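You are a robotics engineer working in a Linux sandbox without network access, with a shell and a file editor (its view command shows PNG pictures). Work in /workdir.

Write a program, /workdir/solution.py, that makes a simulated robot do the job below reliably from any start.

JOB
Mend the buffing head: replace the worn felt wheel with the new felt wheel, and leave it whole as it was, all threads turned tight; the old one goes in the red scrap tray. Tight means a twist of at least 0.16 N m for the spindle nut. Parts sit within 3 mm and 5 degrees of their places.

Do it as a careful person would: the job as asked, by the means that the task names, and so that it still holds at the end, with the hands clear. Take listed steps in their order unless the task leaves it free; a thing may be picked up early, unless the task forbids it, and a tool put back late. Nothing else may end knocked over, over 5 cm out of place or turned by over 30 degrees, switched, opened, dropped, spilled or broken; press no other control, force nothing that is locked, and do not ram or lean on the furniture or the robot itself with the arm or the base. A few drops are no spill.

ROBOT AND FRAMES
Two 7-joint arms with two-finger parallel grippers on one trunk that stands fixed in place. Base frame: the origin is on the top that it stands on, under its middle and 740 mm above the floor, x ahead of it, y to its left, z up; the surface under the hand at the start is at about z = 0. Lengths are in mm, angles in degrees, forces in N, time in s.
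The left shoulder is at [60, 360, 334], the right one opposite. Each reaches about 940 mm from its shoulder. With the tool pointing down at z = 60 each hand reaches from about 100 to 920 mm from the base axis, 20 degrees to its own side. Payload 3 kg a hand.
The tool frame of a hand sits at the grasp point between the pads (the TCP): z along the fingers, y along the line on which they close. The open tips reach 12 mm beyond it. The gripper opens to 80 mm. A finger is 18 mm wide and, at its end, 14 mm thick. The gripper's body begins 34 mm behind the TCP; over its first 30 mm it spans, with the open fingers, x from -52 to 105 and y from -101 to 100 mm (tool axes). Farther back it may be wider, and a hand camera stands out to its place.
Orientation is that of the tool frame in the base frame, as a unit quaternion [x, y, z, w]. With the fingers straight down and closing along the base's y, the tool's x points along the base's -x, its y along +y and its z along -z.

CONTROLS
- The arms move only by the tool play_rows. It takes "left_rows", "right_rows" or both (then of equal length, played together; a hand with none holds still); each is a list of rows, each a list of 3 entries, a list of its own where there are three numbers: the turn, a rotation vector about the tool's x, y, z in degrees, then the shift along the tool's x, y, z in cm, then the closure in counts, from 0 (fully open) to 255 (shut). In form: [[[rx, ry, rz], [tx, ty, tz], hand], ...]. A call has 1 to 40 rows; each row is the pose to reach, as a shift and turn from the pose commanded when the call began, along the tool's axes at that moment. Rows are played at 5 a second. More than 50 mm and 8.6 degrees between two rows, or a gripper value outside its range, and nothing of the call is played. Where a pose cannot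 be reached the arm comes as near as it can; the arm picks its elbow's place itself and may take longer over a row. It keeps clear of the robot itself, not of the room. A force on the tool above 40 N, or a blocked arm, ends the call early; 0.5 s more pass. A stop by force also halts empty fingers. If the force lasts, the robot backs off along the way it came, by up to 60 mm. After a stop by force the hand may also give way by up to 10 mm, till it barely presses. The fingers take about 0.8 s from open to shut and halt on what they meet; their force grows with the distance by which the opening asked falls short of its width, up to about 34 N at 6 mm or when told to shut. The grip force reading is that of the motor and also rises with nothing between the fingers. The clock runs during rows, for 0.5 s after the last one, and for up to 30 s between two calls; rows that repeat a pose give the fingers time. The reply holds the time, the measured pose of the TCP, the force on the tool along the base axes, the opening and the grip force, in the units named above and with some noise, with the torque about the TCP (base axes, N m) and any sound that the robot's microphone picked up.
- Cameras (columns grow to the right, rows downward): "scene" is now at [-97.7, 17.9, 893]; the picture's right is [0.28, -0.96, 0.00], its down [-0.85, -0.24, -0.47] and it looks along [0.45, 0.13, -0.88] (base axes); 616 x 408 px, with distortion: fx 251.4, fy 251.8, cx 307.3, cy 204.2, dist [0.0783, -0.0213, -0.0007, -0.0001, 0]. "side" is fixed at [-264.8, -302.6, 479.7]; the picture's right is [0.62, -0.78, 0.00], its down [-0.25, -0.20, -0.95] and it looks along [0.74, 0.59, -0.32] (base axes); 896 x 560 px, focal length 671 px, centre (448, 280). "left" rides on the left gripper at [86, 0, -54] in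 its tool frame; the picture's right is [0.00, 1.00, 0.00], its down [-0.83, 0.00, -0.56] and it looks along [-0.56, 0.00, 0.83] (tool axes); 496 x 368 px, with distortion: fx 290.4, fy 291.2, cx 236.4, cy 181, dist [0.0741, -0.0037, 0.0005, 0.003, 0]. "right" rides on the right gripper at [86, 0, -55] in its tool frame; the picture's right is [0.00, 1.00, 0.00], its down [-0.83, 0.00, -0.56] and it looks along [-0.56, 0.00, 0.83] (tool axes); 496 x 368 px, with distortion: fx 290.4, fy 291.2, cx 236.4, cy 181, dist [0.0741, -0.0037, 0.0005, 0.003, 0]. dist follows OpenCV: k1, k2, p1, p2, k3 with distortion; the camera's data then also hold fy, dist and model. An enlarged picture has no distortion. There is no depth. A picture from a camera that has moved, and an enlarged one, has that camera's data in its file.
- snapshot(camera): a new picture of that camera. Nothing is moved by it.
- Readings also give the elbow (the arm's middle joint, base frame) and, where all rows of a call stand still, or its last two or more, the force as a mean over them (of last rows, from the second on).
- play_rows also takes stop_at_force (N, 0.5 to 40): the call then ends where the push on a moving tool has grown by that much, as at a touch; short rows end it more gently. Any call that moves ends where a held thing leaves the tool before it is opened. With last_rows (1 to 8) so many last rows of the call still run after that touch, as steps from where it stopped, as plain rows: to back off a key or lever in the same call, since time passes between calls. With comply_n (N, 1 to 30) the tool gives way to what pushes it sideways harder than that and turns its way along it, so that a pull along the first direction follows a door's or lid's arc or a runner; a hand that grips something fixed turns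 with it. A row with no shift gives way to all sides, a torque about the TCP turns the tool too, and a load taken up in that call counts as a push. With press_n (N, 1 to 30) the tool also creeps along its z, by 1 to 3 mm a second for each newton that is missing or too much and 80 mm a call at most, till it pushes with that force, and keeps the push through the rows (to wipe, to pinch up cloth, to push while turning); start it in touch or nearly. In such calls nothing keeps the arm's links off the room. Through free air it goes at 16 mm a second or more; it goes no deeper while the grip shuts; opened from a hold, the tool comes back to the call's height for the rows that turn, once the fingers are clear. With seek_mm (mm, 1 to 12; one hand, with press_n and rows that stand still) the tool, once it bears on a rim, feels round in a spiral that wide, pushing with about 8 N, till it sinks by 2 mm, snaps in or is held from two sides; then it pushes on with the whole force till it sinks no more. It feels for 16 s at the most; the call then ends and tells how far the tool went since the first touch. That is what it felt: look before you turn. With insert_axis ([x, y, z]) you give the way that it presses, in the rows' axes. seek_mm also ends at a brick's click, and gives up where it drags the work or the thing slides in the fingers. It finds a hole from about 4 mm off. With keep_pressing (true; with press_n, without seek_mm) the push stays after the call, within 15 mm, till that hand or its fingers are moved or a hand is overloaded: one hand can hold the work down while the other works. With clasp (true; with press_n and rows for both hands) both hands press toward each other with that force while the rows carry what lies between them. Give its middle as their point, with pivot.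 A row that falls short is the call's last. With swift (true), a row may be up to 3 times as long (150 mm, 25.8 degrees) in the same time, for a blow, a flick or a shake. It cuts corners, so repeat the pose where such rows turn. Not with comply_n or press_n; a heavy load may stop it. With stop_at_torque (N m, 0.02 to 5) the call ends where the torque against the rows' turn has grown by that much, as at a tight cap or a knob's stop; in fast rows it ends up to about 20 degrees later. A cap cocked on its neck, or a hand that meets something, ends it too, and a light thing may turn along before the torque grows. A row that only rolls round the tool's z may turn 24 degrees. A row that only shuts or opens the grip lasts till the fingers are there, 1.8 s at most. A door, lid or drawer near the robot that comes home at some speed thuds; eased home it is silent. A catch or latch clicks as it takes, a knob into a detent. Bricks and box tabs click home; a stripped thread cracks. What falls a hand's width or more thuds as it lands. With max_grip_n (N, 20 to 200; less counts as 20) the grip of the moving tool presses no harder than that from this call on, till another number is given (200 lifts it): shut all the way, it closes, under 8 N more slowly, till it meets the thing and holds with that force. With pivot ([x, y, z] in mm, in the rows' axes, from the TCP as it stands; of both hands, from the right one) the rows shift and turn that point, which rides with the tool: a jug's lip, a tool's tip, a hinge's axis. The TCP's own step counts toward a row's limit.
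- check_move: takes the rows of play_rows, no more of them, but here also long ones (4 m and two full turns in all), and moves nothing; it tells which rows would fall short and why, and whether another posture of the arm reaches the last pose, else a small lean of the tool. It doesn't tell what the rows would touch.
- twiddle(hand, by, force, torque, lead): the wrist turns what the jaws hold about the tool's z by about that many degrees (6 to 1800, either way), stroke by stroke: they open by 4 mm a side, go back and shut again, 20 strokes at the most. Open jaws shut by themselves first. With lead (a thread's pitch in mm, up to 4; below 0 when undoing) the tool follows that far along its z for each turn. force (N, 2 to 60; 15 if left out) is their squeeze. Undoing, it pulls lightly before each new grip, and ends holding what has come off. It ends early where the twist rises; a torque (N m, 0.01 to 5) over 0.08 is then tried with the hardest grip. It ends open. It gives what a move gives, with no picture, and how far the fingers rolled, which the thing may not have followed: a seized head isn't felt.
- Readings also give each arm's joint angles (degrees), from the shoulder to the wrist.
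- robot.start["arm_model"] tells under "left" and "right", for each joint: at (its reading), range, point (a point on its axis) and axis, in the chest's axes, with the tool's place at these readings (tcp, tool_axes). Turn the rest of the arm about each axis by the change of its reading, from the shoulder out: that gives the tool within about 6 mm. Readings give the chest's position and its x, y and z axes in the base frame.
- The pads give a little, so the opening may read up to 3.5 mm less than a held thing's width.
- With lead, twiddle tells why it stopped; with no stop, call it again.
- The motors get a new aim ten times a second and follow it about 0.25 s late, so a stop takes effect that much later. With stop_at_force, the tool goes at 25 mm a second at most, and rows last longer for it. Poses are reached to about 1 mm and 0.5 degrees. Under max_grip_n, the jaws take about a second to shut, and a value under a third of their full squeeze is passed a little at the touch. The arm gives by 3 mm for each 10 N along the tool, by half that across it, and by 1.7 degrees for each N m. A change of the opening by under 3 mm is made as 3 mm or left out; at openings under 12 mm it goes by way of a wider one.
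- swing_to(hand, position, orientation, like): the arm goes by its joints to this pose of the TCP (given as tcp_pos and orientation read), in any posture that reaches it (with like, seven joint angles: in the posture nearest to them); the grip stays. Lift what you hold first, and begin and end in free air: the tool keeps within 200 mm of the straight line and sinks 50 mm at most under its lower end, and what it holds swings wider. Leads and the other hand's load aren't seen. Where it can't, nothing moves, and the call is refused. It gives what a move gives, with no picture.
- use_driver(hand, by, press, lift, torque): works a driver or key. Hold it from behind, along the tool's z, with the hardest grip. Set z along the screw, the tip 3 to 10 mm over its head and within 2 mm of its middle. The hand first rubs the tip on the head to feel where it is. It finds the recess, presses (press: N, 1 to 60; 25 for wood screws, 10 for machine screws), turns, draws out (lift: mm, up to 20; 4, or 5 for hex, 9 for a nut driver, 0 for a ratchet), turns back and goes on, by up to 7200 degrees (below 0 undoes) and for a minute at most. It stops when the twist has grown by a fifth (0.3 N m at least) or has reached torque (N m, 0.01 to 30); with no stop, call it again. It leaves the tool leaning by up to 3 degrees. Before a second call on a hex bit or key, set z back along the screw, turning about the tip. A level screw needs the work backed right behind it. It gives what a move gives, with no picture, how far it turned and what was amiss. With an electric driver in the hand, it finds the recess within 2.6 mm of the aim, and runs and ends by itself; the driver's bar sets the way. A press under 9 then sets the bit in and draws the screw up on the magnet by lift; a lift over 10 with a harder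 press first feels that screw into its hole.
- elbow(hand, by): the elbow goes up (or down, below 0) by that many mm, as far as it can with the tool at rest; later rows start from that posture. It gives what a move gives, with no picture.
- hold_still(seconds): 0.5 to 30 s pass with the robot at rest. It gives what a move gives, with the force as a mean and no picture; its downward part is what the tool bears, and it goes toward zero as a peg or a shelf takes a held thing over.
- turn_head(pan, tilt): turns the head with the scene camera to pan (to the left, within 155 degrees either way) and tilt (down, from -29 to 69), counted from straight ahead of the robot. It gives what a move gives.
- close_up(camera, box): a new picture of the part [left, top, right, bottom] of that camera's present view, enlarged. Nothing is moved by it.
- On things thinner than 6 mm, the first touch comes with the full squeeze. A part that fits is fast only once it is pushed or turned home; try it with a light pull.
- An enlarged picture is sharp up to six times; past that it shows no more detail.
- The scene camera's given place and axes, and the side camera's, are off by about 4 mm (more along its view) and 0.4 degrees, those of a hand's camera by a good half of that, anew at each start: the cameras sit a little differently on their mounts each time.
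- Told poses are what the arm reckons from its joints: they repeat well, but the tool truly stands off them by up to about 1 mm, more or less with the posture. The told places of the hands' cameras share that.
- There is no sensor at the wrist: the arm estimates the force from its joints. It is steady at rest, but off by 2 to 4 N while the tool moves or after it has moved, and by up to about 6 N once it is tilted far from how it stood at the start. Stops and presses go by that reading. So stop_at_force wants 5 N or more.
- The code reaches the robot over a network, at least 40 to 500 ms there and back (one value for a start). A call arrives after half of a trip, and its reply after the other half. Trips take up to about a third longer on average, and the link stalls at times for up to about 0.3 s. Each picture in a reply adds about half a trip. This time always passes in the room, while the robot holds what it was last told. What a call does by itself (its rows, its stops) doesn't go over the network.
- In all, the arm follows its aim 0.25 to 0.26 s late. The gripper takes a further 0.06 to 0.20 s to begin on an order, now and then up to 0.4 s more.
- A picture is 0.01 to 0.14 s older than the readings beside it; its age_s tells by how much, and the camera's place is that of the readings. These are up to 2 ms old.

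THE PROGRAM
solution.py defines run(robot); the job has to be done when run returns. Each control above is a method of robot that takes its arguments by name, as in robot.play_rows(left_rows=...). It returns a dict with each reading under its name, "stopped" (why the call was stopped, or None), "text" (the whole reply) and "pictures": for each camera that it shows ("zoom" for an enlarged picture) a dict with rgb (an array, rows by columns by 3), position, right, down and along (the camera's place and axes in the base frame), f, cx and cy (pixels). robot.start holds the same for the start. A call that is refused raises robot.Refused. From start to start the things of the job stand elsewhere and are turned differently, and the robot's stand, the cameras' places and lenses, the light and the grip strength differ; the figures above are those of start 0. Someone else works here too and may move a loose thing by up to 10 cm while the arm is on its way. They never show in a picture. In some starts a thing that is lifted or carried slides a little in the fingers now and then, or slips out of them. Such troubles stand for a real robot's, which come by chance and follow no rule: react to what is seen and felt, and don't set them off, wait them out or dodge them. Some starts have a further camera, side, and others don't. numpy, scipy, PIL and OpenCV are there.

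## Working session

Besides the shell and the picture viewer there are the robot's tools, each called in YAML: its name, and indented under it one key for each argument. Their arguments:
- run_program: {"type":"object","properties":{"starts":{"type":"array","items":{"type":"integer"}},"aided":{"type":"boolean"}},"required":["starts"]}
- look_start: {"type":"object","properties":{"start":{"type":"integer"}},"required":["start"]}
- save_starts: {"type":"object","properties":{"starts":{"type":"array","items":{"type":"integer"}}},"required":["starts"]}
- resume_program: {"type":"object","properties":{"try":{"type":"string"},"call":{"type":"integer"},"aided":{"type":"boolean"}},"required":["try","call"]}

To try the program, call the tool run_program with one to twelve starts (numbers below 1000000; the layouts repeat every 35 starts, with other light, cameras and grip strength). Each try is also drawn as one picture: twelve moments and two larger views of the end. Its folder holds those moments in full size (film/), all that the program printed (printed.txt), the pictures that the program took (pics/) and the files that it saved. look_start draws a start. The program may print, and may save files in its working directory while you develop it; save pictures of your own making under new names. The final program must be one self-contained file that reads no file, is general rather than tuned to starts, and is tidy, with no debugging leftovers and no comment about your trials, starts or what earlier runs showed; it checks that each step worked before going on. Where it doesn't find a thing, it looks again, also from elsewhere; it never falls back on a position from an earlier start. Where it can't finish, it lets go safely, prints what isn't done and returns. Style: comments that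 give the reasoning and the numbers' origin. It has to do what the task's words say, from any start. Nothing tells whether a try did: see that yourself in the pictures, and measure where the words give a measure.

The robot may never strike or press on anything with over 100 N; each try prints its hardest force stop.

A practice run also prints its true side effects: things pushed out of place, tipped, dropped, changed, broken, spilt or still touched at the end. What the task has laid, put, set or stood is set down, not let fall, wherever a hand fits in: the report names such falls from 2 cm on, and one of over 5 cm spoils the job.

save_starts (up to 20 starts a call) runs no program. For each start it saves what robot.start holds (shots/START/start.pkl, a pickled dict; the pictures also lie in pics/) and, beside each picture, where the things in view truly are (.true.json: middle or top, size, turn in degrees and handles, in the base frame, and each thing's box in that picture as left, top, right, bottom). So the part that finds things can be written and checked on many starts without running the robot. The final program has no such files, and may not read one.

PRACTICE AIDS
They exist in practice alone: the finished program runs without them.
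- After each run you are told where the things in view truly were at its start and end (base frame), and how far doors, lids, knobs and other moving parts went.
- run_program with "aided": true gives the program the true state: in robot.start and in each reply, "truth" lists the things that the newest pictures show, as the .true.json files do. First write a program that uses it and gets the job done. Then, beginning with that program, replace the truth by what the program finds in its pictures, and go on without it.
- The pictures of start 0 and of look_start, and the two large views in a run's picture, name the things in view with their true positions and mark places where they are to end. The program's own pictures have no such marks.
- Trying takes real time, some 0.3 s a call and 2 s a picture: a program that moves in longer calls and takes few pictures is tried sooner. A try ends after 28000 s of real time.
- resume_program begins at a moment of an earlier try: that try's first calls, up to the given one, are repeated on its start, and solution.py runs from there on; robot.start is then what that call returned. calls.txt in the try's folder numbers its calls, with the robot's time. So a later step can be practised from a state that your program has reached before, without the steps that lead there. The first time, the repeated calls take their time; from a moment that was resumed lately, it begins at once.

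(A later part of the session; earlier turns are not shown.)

View /workdir/v/a.png

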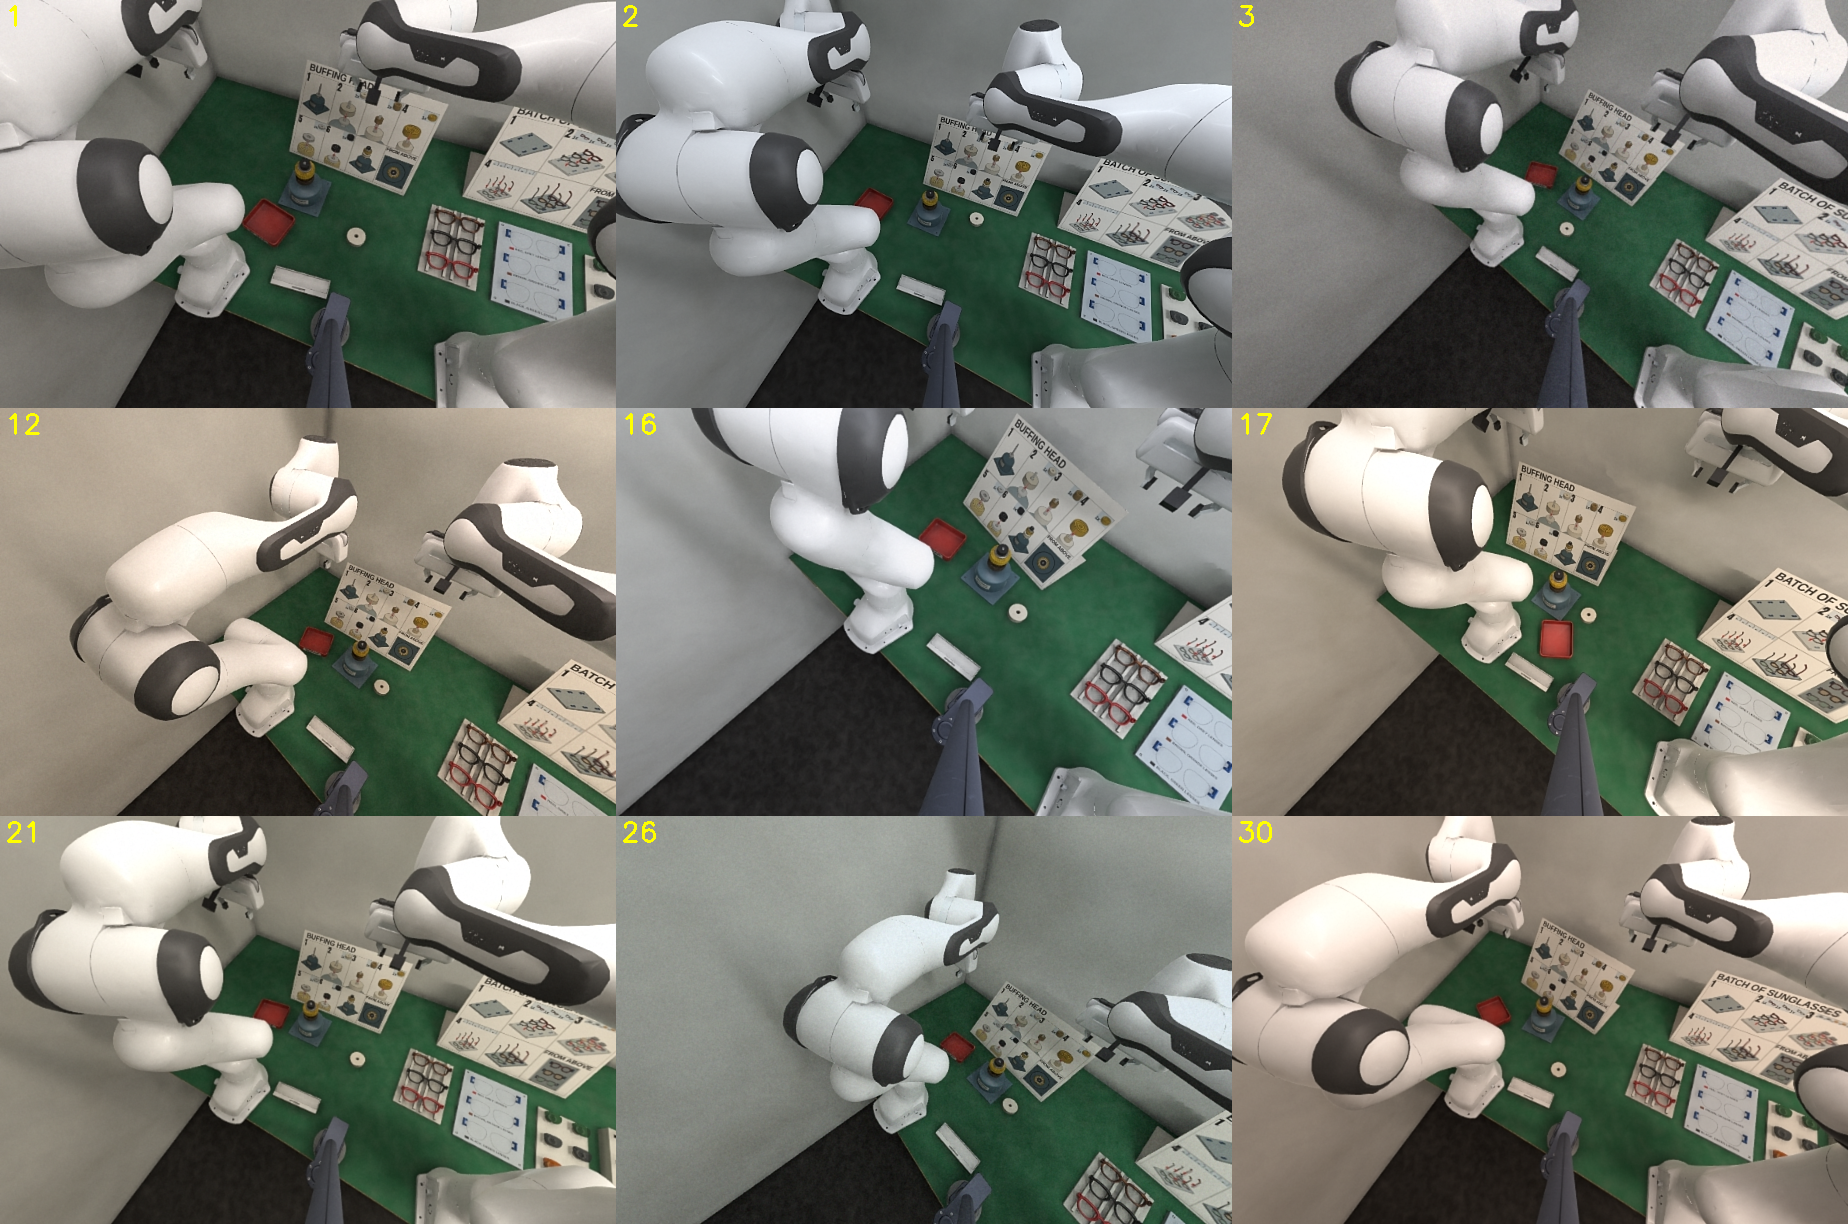

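View /workdir/v/b.png

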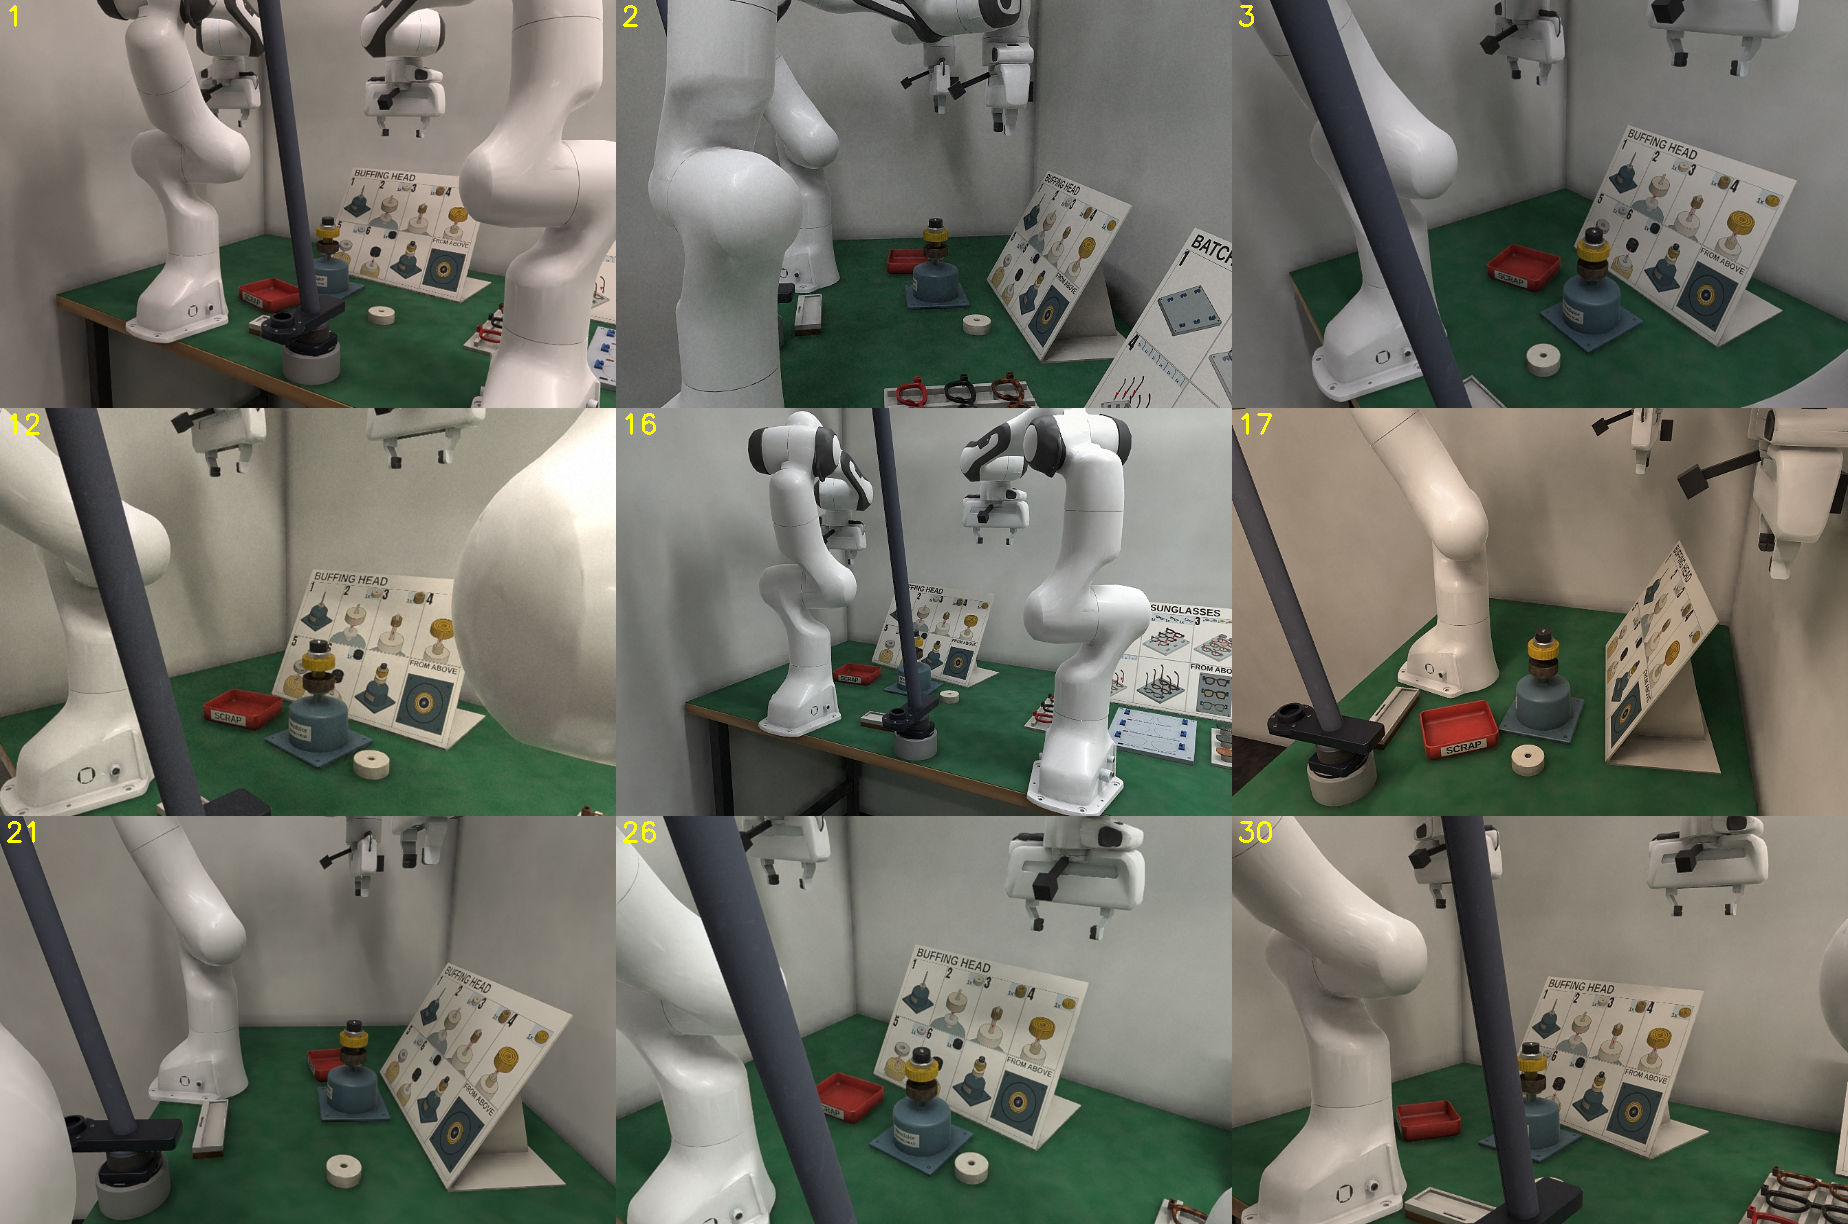

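```bash
cd /workdir; cat > lib0.py <<'E'
import numpy as np, cv2, pickle
from scipy.spatial.transform import Rotation as Rot
DOWN=np.array([[-1.,0,0],[0,1,0],[0,0,-1]])
def ori(yaw=0,tilt=0):
    # tilt>0: hand leans to its camera side (camera low); tilt<0: camera high
    return Rot.from_euler('z',yaw,degrees=True).as_matrix()@Rot.from_euler('y',-tilt,degrees=True).as_matrix()@DOWN
class Arm:
    def __init__(s,robot,side):
        s.r=robot; s.side=side; s.grip=0; s.take(robot.start)
    def take(s,rep):
        s.rep=rep
        s.p=np.array(rep[s.side+'_tcp_pos'],float); s.R=Rot.from_quat(rep[s.side+'_orientation']).as_matrix()
        return rep
    def rows(s,p,R,step=40,ang=7,grip=None,hold=0):
        if grip is not None: s.grip=grip
        d=s.R.T@(np.array(p,float)-s.p); rv=Rot.from_matrix(s.R.T@R).as_rotvec(degrees=True)
        n=int(max(1,np.ceil(np.linalg.norm(d)/step),np.ceil(np.linalg.norm(rv)/ang)))
        rows=[[(rv*k/n).tolist(),(d*k/n/10).tolist(),s.grip] for k in range(1,n+1)]
        return rows+[rows[-1]]*hold
    def go(s,p,R=None,step=40,ang=7,grip=None,hold=0,**kw):
        rows=s.rows(p,s.R if R is None else R,step,ang,grip,hold)
        rep=s.r.play_rows(**{s.side+'_rows':rows},**kw)
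        s.take(rep); s.show('go')
        return rep
    def show(s,tag):
        r=s.rep;a=s.side
        print(tag,'t',r['t'],a,r[a+'_tcp_pos'],r[a+'_orientation'],'F',r[a+'_force'],'T',r[a+'_ft_torque'],'w',r[a+'_gripper_width'],r[a+'_gripper_force'],'J',r[a+'_joint angles'],'STOP' if r['stopped'] else '',r['stopped'] or '',list(r.get('pictures',{})))
def proj(pic,P):
    P=np.atleast_2d(P)-pic['position']
    x=P@pic['right']/(P@pic['along']); y=P@pic['down']/(P@pic['along'])
    k=pic.get('dist')
    if k is not None:
        r2=x*x+y*y; q=1+k[0]*r2+k[1]*r2*r2+k[4]*r2**3
        x,y=x*q+2*k[2]*x*y+k[3]*(r2+2*x*x), y*q+k[2]*(r2+2*y*y)+2*k[3]*x*y
    return np.c_[pic['f']*x+pic['cx'],pic.get('fy',pic['f'])*y+pic['cy']]
def zoom(robot,cam,pic,P,half):
    u,v=proj(pic,P)[0]; h=half*pic['f']/((np.array(P)-pic['position'])@pic['along'])
    H,W=pic['rgb'].shape[:2]
    return robot.close_up(camera=cam,box=[int(max(0,u-h)),int(max(0,v-h)),int(min(W,u+h)),int(min(H,v+h))])
E
cat > mk.sh <<'E'
#!/bin/bash
cat lib0.py $1 > solution.py
E
chmod +x mk.sh
cat > e1.py <<'E'
def run(robot):
    S=robot.start['pictures']
    r=zoom(robot,'side',S['side'],[365,210,120],90); print(r['text']); print({k:{a:(b if a!='rgb' else b.shape) for a,b in p.items()} for k,p in r['pictures'].items()})
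    zoom(robot,'side',S['side'],[586,186,133],220)
    zoom(robot,'scene',S['scene'],[365,210,50],250)
    L=Arm(robot,'left'); R=Arm(robot,'right')
    r=R.go([400,-250,400],ori()); print(r['text'])
    L.go([330,210,330],ori())
    r=robot.snapshot(camera='left'); print(r['text']); p=r['pictures']['left']
    zoom(robot,'left',p,[365,210,150],50)
    zoom(robot,'left',p,[560,186,150],200)
    L.go([365,210,230],ori())
    p=robot.snapshot(camera='left')['pictures']['left']
    r=zoom(robot,'left',p,[365,210,165],35);print({k:{a:(b if a!='rgb' else b.shape) for a,b in p.items()} for k,p in r['pictures'].items()})
    zoom(robot,'side',S['side'],[365,210,260],130)
    L.go([365,210,230],ori(-52))
    zoom(robot,'side',S['side'],[365,210,260],130)
    L.go([365,210,230],ori(39))
    zoom(robot,'side',S['side'],[365,210,260],130)
    L.go([270,210,230],ori())
    L.go([270,210,160],ori(0,30))
    p=robot.snapshot(camera='left')['pictures']['left']
    zoom(robot,'left',p,[365,210,135],60)
E
./mk.sh e1.py
```

```text
(no output)
```

run_program:
  starts: [0]
  aided: true

```text
start 0: the program ran to its end; ended at 17 s after 20 calls; force stops 0; side effects: none; picture: runs/003_start0/film.png
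truly, at the start (base frame, mm): new felt wheel middle [278.0, 64.0, 10.0], turned 58.0 degrees; spacer collar middle [365.0, 210.0, 126.0], turned -90.0 degrees; cotton mop middle [365.0, 210.0, 143.0], turned -90.0 degrees; clamping flange middle [365.0, 210.0, 157.0], turned -90.0 degrees; spindle nut middle [365.0, 210.0, 169.0], turned -90.0 degrees; worn felt wheel middle [365.0, 210.0, 108.0], turned -90.0 degrees; red scrap tray top [309.0, 380.0, 4.0], turned -57.0 degrees; buffing head leaflet middle [586.0, 186.0, 133.0], turned -100.0 degrees
truly, at the end (base frame, mm): new felt wheel middle [278.0, 64.0, 10.0], turned 58.0 degrees; spacer collar middle [365.0, 210.0, 126.0], turned -90.0 degrees; cotton mop middle [365.0, 210.0, 143.0], turned -90.0 degrees; clamping flange middle [365.0, 210.0, 157.0], turned -90.0 degrees; spindle nut middle [365.0, 210.0, 169.0], turned -90.0 degrees; worn felt wheel middle [365.0, 210.0, 108.0], turned -90.0 degrees; red scrap tray top [309.0, 380.0, 4.0], turned -57.0 degrees; red scrap tray middle [309.0, 380.0, 15.0], turned -57.0 degrees; display cradle middle [85.0, 115.0, 11.0], turned -85.0 degrees; buffing head leaflet middle [586.0, 186.0, 133.0], turned -100.0 degrees; brown sunglass front middle [429.0, -265.0, 24.0], turned -90.0 degrees; black sunglass front middle [355.0, -265.0, 24.0], turned -90.0 degrees; red sunglass front middle [282.0, -265.0, 24.0], turned -90.0 degrees; front rest middle [355.0, -265.0, 9.0], turned -90.0 degrees
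own
{'zoom': {'position': array([-264.8, -302.6,  479.7]), 'right': array([ 0.6211, -0.7838,  0.    ]), 'down': array([-0.2507, -0.1986, -0.9475]), 'along': array([ 0.7426,  0.5884, -0.3198]), 'f': 2762.3, 'cx': 483.0, 'cy': 28.8, 'age_s': 0.083, 'rgb': (560, 896, 3)}}
go t 3.5 right [400.6, -248.8, 400.1] [0.0, 1.0, 0.0, 0.0] F [1.0, 2.0, -0.1] T [-0.16, 0.07, -0.03] w 80.0 0.1 J [22.7, -36.5, -3.8, 142.9, -2.4, 73.6, 20.3]   []
t: 3.5
left_tcp_pos: [429.1, 468.4, 437.3]
left_orientation: [0.0, 1.0, 0.0, 0.0]
left_force: [0.8, -0.3, -0.2]
left_ft_torque: [0.08, 0.12, 0.09]
left_gripper_width: 80.0
left_gripper_force: 0.0
left_joint angles: [-8.3, -32.0, -6.5, 134.1, -3.5, 77.7, -13.1]
left_elbow: [-37.9, 355.1, 645.2]
right_tcp_pos: [400.6, -248.8, 400.1]
right_orientation: [0.0, 1.0, 0.0, 0.0]
right_force: [1.0, 2.0, -0.1]
right_ft_torque: [-0.16, 0.07, -0.03]
right_gripper_width: 80.0
right_gripper_force: 0.1
right_joint angles: [22.7, -36.5, -3.8, 142.9, -2.4, 73.6, 20.3]
right_elbow: [-49.9, -411.9, 637.0]
right joints allow a turn about the tool's z of: [160.0, -290.0]
chest position: [-0.1, -0.0, 334.0]
chest axes: [[1.0, 0.0, 0.0], [0.0, 1.0, 0.0], [0.0, 0.0, 1.0]]
head pan, tilt: [16.1, 62.1]
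go t 5.8 left [329.9, 210.6, 329.8] [0.0, 1.0, 0.001, 0.0] F [0.8, 0.2, -0.1] T [-0.09, 0.28, 0.03] w 80.0 0.2 J [8.1, -47.2, 19.1, 158.2, 14.9, 68.1, 15.7]   []
taken
go t 7.2 left [364.3, 209.4, 229.7] [0.0, 1.0, 0.0, -0.002] F [0.6, 1.1, -0.1] T [-0.22, 0.1, 0.11] w 80.0 0.0 J [5.7, -30.2, 22.8, 163.1, 15.7, 46.4, 14.7]   []
{'zoom': {'position': array([278.3, 210.5, 283.4]), 'right': array([8.e-04, 1.e+00, 7.e-04]), 'down': array([ 0.8274, -0.001 ,  0.5617]), 'along': array([ 5.617e-01,  2.000e-04, -8.274e-01]), 'f': 776.4, 'cx': 253.4, 'cy': 156.7, 'age_s': 0.028, 'rgb': (369, 496, 3)}}
go t 9.8 left [365.1, 210.2, 230.0] [0.439, 0.898, 0.0, 0.001] F [0.0, 0.4, -0.1] T [-0.05, 0.01, 0.08] w 80.0 0.1 J [15.4, -28.8, 11.9, 163.4, 8.1, 45.2, -32.0]   []
go t 13.3 left [365.8, 209.9, 230.0] [-0.336, 0.942, 0.001, 0.001] F [1.9, 1.0, -1.3] T [-0.21, 0.12, 0.09] w 80.0 0.1 J [-2.0, -31.9, 31.1, 162.6, 21.6, 47.5, 49.3]   []
go t 15.2 left [269.7, 210.5, 230.0] [0.004, 1.0, -0.003, 0.003] F [2.0, 0.0, -0.1] T [-0.05, 0.21, 0.07] w 80.0 0.1 J [-0.5, -61.8, 44.3, 173.9, 42.6, 65.9, 3.6]   []
go t 16.4 left [270.8, 209.6, 217.2] [0.001, 0.999, -0.001, 0.052] F [1.5, 0.3, -0.3] T [-0.09, 0.12, -0.14] w 80.0 0.0 J [-18.4, -98.7, 69.4, 173.8, 71.8, 95.1, -12.4]   []
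```

```bash
cd /workdir; ls runs/003_start0 runs/003_start0/*; cat runs/003_start0/calls.txt | cut -c1-200; head -5 runs/003_start0/printed.txt
```

```text
runs/003_start0/calls.txt
runs/003_start0/film.png
runs/003_start0/printed.txt
runs/003_start0/solution.py

runs/003_start0:
calls.txt
film
film.png
pics
printed.txt
solution.py

runs/003_start0/film:
00_0s.png
01_0s.png
02_6s.png
03_6s.png
04_6s.png
05_6s.png
06_13s.png
07_13s.png
08_13s.png
09_13s.png
10_17s.png
11_17s.png

runs/003_start0/pics:
000_left.json
000_left.png
000_right.json
000_right.png
000_scene.json
000_scene.png
000_side.json
000_side.png
001_zoom.json
001_zoom.png
002_zoom.json
002_zoom.png
003_zoom.json
003_zoom.png
007_left.json
007_left.png
008_zoom.json
008_zoom.png
009_zoom.json
009_zoom.png
011_left.json
011_left.png
012_zoom.json
012_zoom.png
013_zoom.json
013_zoom.png
015_zoom.json
015_zoom.png
018_zoom.json
018_zoom.png
021_left.json
021_left.png
022_zoom.json
022_zoom.png
1 0.1 s close_up
2 0.2 s close_up
3 0.3 s close_up
4 3.5 s play_rows
5 5.8 s play_rows
6 5.9 s snapshot
7 6.0 s close_up
8 6.0 s close_up
9 7.2 s play_rows
10 7.3 s snapshot
11 7.4 s close_up
12 7.5 s close_up
13 9.8 s play_rows
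14 9.9 s close_up
15 13.3 s play_rows
16 13.4 s close_up
17 15.2 s play_rows
18 16.4 s play_rows
19 16.5 s snapshot
20 16.6 s close_up
4.12 times; it has an f, cx and cy of its own
{'zoom': {'position': array([-264.8, -302.6,  479.7]), 'right': array([ 0.6211, -0.7838,  0.    ]), 'down': array([-0.2507, -0.1986, -0.9475]), 'along': array([ 0.7426,  0.5884, -0.3198]), 'f': 2762.3, 'cx': 483.0, 'cy': 28.8, 'age_s': 0.083, 'rgb': (560, 896, 3)}}
go t 3.5 right [400.6, -248.8, 400.1] [0.0, 1.0, 0.0, 0.0] F [1.0, 2.0, -0.1] T [-0.16, 0.07, -0.03] w 80.0 0.1 J [22.7, -36.5, -3.8, 142.9, -2.4, 73.6, 20.3]   []
t: 3.5
left_tcp_pos: [429.1, 468.4, 437.3]
```

View /workdir/runs/003_start0/film.png

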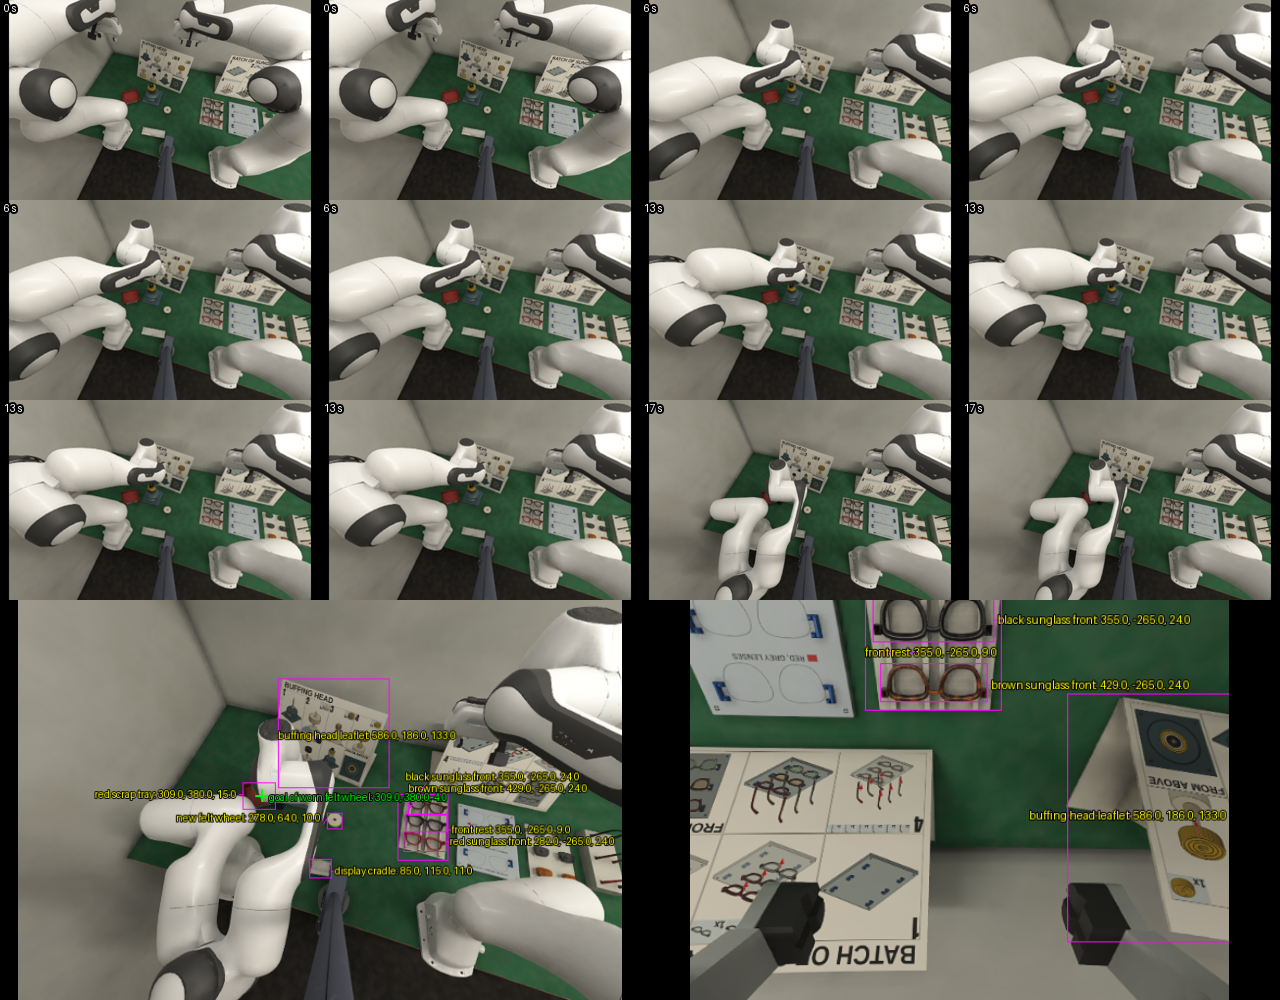

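View /workdir/runs/003_start0/pics/001_zoom.png

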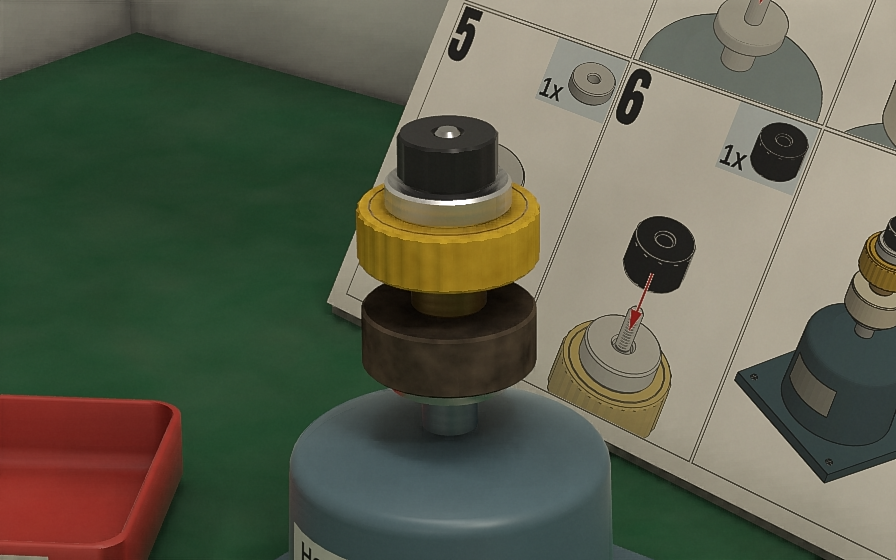

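View /workdir/runs/003_start0/pics/002_zoom.png

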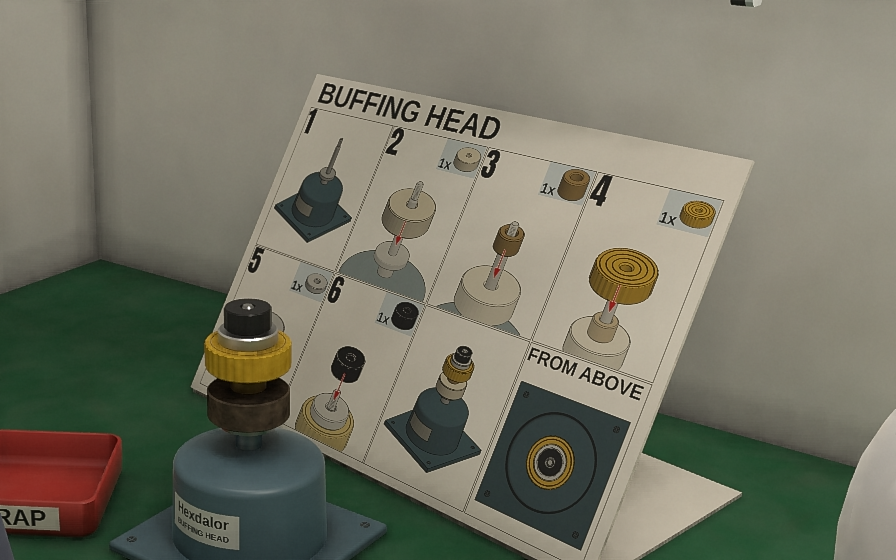

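```bash
cd /workdir; cat > m.py <<'E'
import sys,cv2,numpy as np,os
# m.py out cols width files...
out,cols,w=sys.argv[1],int(sys.argv[2]),int(sys.argv[3]); ims=[]
for f in sys.argv[4:]:
    im=cv2.imread(f); im=cv2.resize(im,(w,int(im.shape[0]*w/im.shape[1])),interpolation=cv2.INTER_AREA if w<im.shape[1] else cv2.INTER_CUBIC)
    cv2.putText(im,os.path.basename(f)[:-4],(4,16),0,0.5,(0,255,255),1); ims.append(im)
h=max(i.shape[0] for i in ims); ims=[np.pad(i,((0,h-i.shape[0]),(0,0),(0,0))) for i in ims]
while len(ims)%cols: ims.append(np.zeros_like(ims[0]))
cv2.imwrite(out,np.vstack([np.hstack(ims[i:i+cols]) for i in range(0,len(ims),cols)]))
E
P=runs/003_start0/pics; python3 m.py v/a.png 3 520 $P/003* $P/007_left.png $P/008_zoom.png $P/011_left.png $P/012_zoom.png $P/022_zoom.png 2>/dev/null || python3 m.py v/a.png 3 520 $P/003_zoom.png $P/007_left.png $P/008_zoom.png $P/011_left.png $P/012_zoom.png $P/022_zoom.png; python3 m.py v/b.png 2 800 $P/013_zoom.png $P/015_zoom.png $P/018_zoom.png
```

```text
(no output)
```

View /workdir/v/a.png

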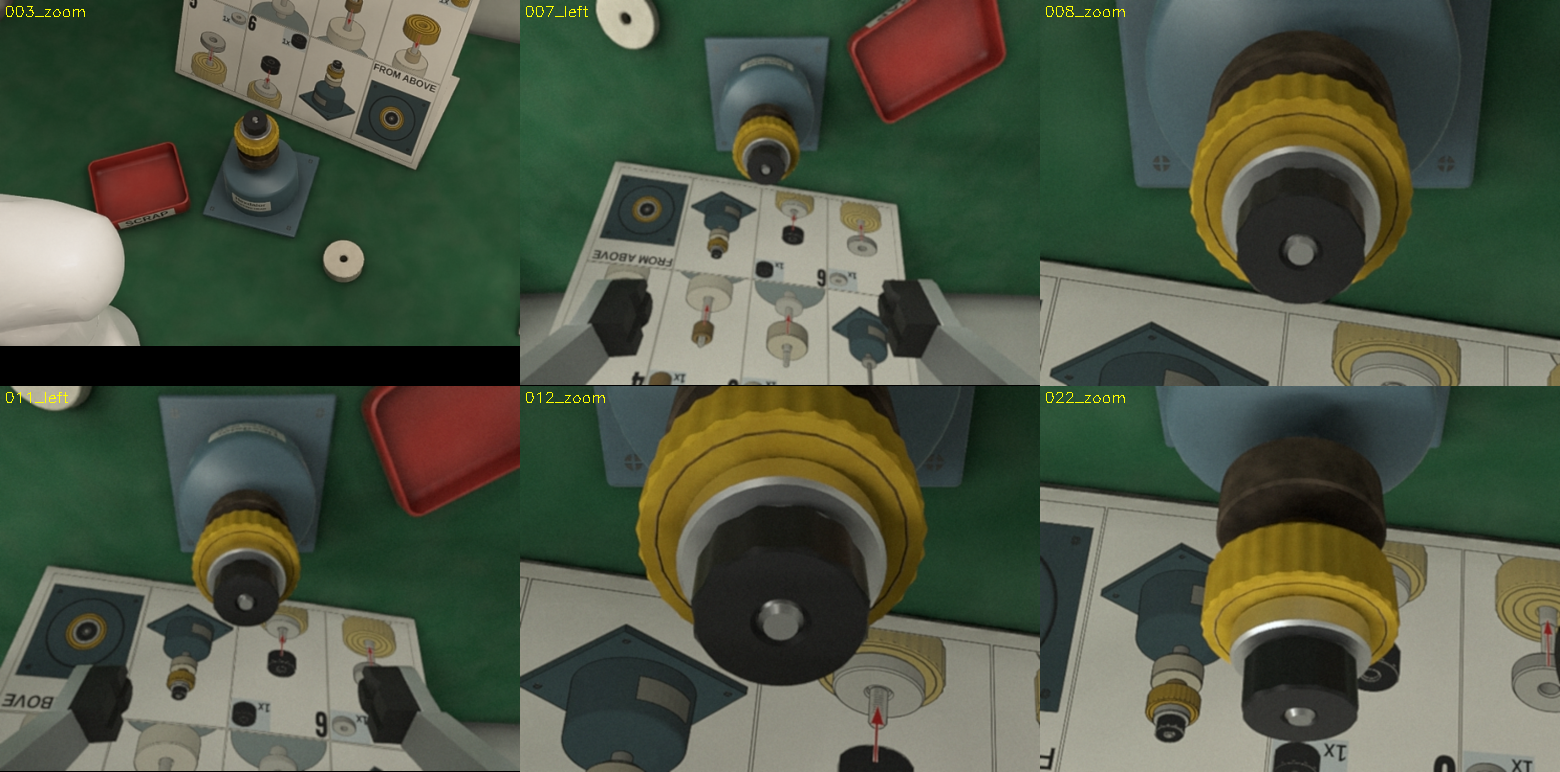

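View /workdir/v/b.png

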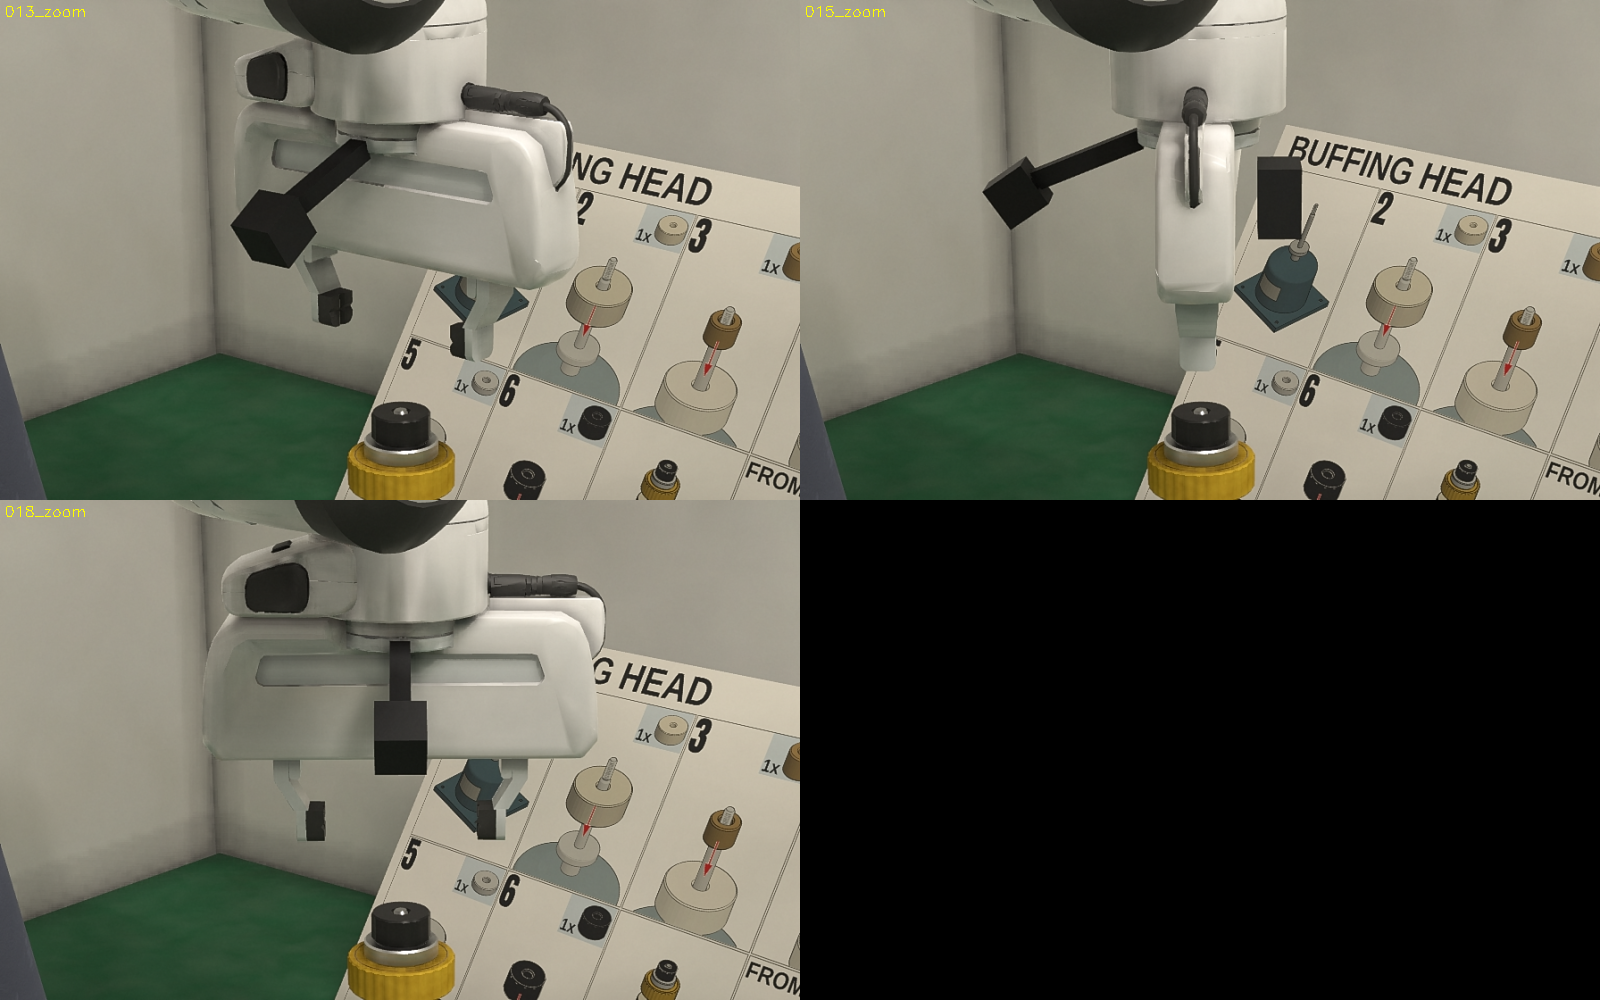

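```bash
cd /workdir; cat > lib0.py <<'E'
import numpy as np, cv2, pickle
from scipy.spatial.transform import Rotation as Rot
DOWN=np.array([[-1.,0,0],[0,1,0],[0,0,-1]])
def ori(yaw=0,tilt=0):
    # camera side is at yaw+180; tilt>0: hand leans away from its camera side (camera high)
    return Rot.from_euler('z',yaw,degrees=True).as_matrix()@Rot.from_euler('y',tilt,degrees=True).as_matrix()@DOWN
def cnt(w): return float(np.clip(255*(1-w/80),0,255))
class Arm:
    def __init__(s,robot,side):
        s.r=robot; s.side=side; s.grip=0; s.take(robot.start)
    def take(s,rep,sync=True):
        s.rep=rep
        s.mp=np.array(rep[s.side+'_tcp_pos'],float); s.mR=Rot.from_quat(rep[s.side+'_orientation']).as_matrix()
        if sync: s.p,s.R=s.mp,s.mR
        return rep
    def rows(s,p,R,step=40,ang=7,grip=None,hold=0):
        if grip is not None: s.grip=grip
        d=s.R.T@(np.array(p,float)-s.p); rv=Rot.from_matrix(s.R.T@R).as_rotvec(degrees=True)
        n=int(max(1,np.ceil(np.linalg.norm(d)/step),np.ceil(np.linalg.norm(rv)/ang)))
        rows=[[(rv*k/n).tolist(),(d*k/n/10).tolist(),s.grip] for k in range(1,n+1)]
        return rows+[rows[-1]]*hold
    def go(s,p=None,R=None,step=40,ang=7,grip=None,hold=0,**kw):
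        R=s.R if R is None else R; p=s.p if p is None else np.array(p,float)
        rows=s.rows(p,R,step,ang,grip,hold)
        rep=s.r.play_rows(**{s.side+'_rows':rows},**kw)
        s.p,s.R=p,R
        s.take(rep,bool(rep['stopped']) or 'press_n' in kw or 'comply_n' in kw); s.show('go %s'%np.round(p,1))
        return rep
    def call(s,name,sync=True,**kw):
        rep=getattr(s.r,name)(**kw); s.take(rep,sync); s.show(name+str(kw)); return rep
    def show(s,tag):
        r=s.rep;a=s.side
        extra=[l for l in r['text'].split('\n') if not l.startswith(('t:','left_','right_','chest','head pan'))]
        print(tag,'t',r['t'],a,r[a+'_tcp_pos'],r[a+'_orientation'],'F',r[a+'_force'],'T',r[a+'_ft_torque'],'w',r[a+'_gripper_width'],r[a+'_gripper_force'],'J',r[a+'_joint angles'],'STOP' if r['stopped'] else '',r['stopped'] or '',extra)
def proj(pic,P):
    P=np.atleast_2d(P)-pic['position']
    x=P@pic['right']/(P@pic['along']); y=P@pic['down']/(P@pic['along'])
    k=pic.get('dist')
    if k is not None:
        r2=x*x+y*y; q=1+k[0]*r2+k[1]*r2*r2+k[4]*r2**3
        x,y=x*q+2*k[2]*x*y+k[3]*(r2+2*x*x), y*q+k[2]*(r2+2*y*y)+2*k[3]*x*y
    return np.c_[pic['f']*x+pic['cx'],pic.get('fy',pic['f'])*y+pic['cy']]
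def zoom(robot,cam,pic,P,half):
    u,v=proj(pic,P)[0]; h=half*pic['f']/((np.array(P)-pic['position'])@pic['along'])
    H,W=pic['rgb'].shape[:2]
    return robot.close_up(camera=cam,box=[int(max(0,u-h)),int(max(0,v-h)),int(min(W,u+h)),int(min(H,v+h))])
def truth(r):
    t=r.get('truth'); t=t['things'] if isinstance(t,dict) else t
    for x in t or []:
        if 'leaf' not in x['name'] and 'sung' not in x['name']: print('   T',x['name'],x.get('centre'),x.get('yaw'),x.get('tilt'))
E
cat > e2.py <<'E'
def run(robot):
    S=robot.start['pictures']
    L=Arm(robot,'left'); R=Arm(robot,'right')
    L.go([400,520,450])
    R.go([365,210,380],ori(60))
    R.call('hold_still',False,seconds=1)
    R.go([365,210,200],grip=cnt(50))
    R.call('hold_still',False,seconds=1)
    p=robot.snapshot(camera='right')['pictures']['right']
    zoom(robot,'right',p,[365,210,177],25)
    R.go([365,210,176],step=10)
    R.call('hold_still',False,seconds=1)
    r=robot.snapshot(camera='right'); print({k:v for k,v in r.items() if k!='pictures'})
    robot.close_up(camera='right',box=[130,250,230,350])
    zoom(robot,'side',S['side'],[365,210,180],50)
    r=R.call('twiddle',hand='right',by=-720,force=30,lead=-1.25)
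    print(r.keys())
    truth(zoom(robot,'side',S['side'],[365,210,180],50))
    r=R.call('twiddle',hand='right',by=-1800,force=30,lead=-1.25)
    truth(zoom(robot,'side',S['side'],[365,210,180],50))
E
./mk.sh e2.py
```

```text
(no output)
```

run_program:
  starts: [0]
  aided: true

```text
start 0: the program ran to its end; ended at 148 s after 16 calls; force stops 0; side effects: none; picture: runs/004_start0/film.png
truly, at the start (base frame, mm): new felt wheel middle [278.0, 64.0, 10.0], turned 58.0 degrees; spacer collar middle [365.0, 210.0, 126.0], turned -90.0 degrees; cotton mop middle [365.0, 210.0, 143.0], turned -90.0 degrees; clamping flange middle [365.0, 210.0, 157.0], turned -90.0 degrees; spindle nut middle [365.0, 210.0, 169.0], turned -90.0 degrees; worn felt wheel middle [365.0, 210.0, 108.0], turned -90.0 degrees; red scrap tray top [309.0, 380.0, 4.0], turned -57.0 degrees; buffing head leaflet middle [586.0, 186.0, 133.0], turned -100.0 degrees
truly, at the end (base frame, mm): new felt wheel middle [278.0, 64.0, 10.0], turned 58.0 degrees; spacer collar middle [365.0, 210.0, 126.0], turned -90.0 degrees; cotton mop middle [365.0, 210.0, 143.0], turned -90.0 degrees; clamping flange middle [365.0, 210.0, 157.0], turned -90.0 degrees; spindle nut middle [365.0, 210.0, 175.0], turned 132.0 degrees; worn felt wheel middle [365.0, 210.0, 108.0], turned -90.0 degrees; red scrap tray top [309.0, 380.0, 4.0], turned -57.0 degrees; buffing head leaflet middle [586.0, 186.0, 133.0], turned -100.0 degrees; red scrap tray middle [309.0, 380.0, 15.0], turned -57.0 degrees; display cradle middle [85.0, 115.0, 11.0], turned -85.0 degrees
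.0, 210.0, 108.0], 'size': [56.0, 56.0, 20.0], 'yaw': -90.0, 'tilt': 0, 'foot_top_z': [98.0, 118.0]}, {'name': 'red scrap tray', 'top': [309.0, 380.0, 4.0], 'size': [124.0, 104.0], 'yaw': -57.0}, {'name': 'buffing head leaflet', 'centre': [586.0, 186.0, 133.0], 'size': [420.0, 193.0, 265.0], 'yaw': -100.0, 'tilt': 0, 'foot_top_z': [0.0, 265.0]}, {'name': 'red scrap tray', 'centre': [309.0, 380.0, 15.0], 'size': [130.0, 110.0, 30.0], 'yaw': -57.0, 'tilt': 0, 'foot_top_z': [0.0, 30.0]}, {'name': 'display cradle', 'centre': [85.0, 115.0, 11.0], 'size': [162.0, 51.0, 22.0], 'yaw': -85.0, 'tilt': 0, 'foot_top_z': [0.0, 22.0]}]}
twiddle{'hand': 'right', 'by': -720, 'force': 30, 'lead': -1.25} t 71.9 right [365.1, 209.8, 178.4] [0.869, 0.495, 0.005, 0.0] F [1.7, 0.3, 0.0] T [-0.01, 0.1, 0.01] w 48.4 0.0 J [18.7, 38.3, 49.6, 103.3, -35.6, 54.8, -155.7]   ['fingers rolled: -720.0', 'strokes: 6']
dict_keys(['stopped', 'text', 't', 'left_tcp_pos', 'left_orientation', 'left_force', 'left_mean force', 'left_ft_torque', 'left_gripper_width', 'left_gripper_force', 'left_joint angles', 'left_elbow', 'right_tcp_pos', 'right_orientation', 'right_force', 'right_mean force', 'right_ft_torque', 'right_gripper_width', 'right_gripper_force', 'right_joint angles', 'right_elbow', 'chest position', 'chest axes', 'head pan, tilt', 'fingers rolled', 'strokes', 'truth', 'pictures'])
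   T new felt wheel [278.0, 64.0, 10.0] 58.0 0
   T spacer collar [365.0, 210.0, 126.0] -90.0 0
   T cotton mop [365.0, 210.0, 143.0] -90.0 0
   T clamping flange [365.0, 210.0, 157.0] -90.0 0
   T spindle nut [365.0, 210.0, 172.0] -90.0 0
   T worn felt wheel [365.0, 210.0, 108.0] -90.0 0
   T red scrap tray None -57.0 None
   T red scrap tray [309.0, 380.0, 15.0] -57.0 0
   T display cradle [85.0, 115.0, 11.0] -85.0 0
twiddle{'hand': 'right', 'by': -1800, 'force': 30, 'lead': -1.25} t 148.2 right [365.0, 210.2, 182.2] [0.642, 0.767, 0.003, -0.001] F [2.1, 0.4, 0.7] T [-0.01, 0.32, 0.01] w 48.4 0.1 J [13.6, 42.5, 56.6, 102.5, -41.5, 58.2, -193.4]   ['fingers rolled: -940.0', 'strokes: 6']
   T new felt wheel [278.0, 64.0, 10.0] 58.0 0
   T spacer collar [365.0, 210.0, 126.0] -90.0 0
   T cotton mop [365.0, 210.0, 143.0] -90.0 0
   T clamping flange [365.0, 210.0, 157.0] -90.0 0
   T spindle nut [365.0, 210.0, 175.0] 132.0 0
   T worn felt wheel [365.0, 210.0, 108.0] -90.0 0
   T red scrap tray None -57.0 None
   T red scrap tray [309.0, 380.0, 15.0] -57.0 0
   T display cradle [85.0, 115.0, 11.0] -85.0 0
```

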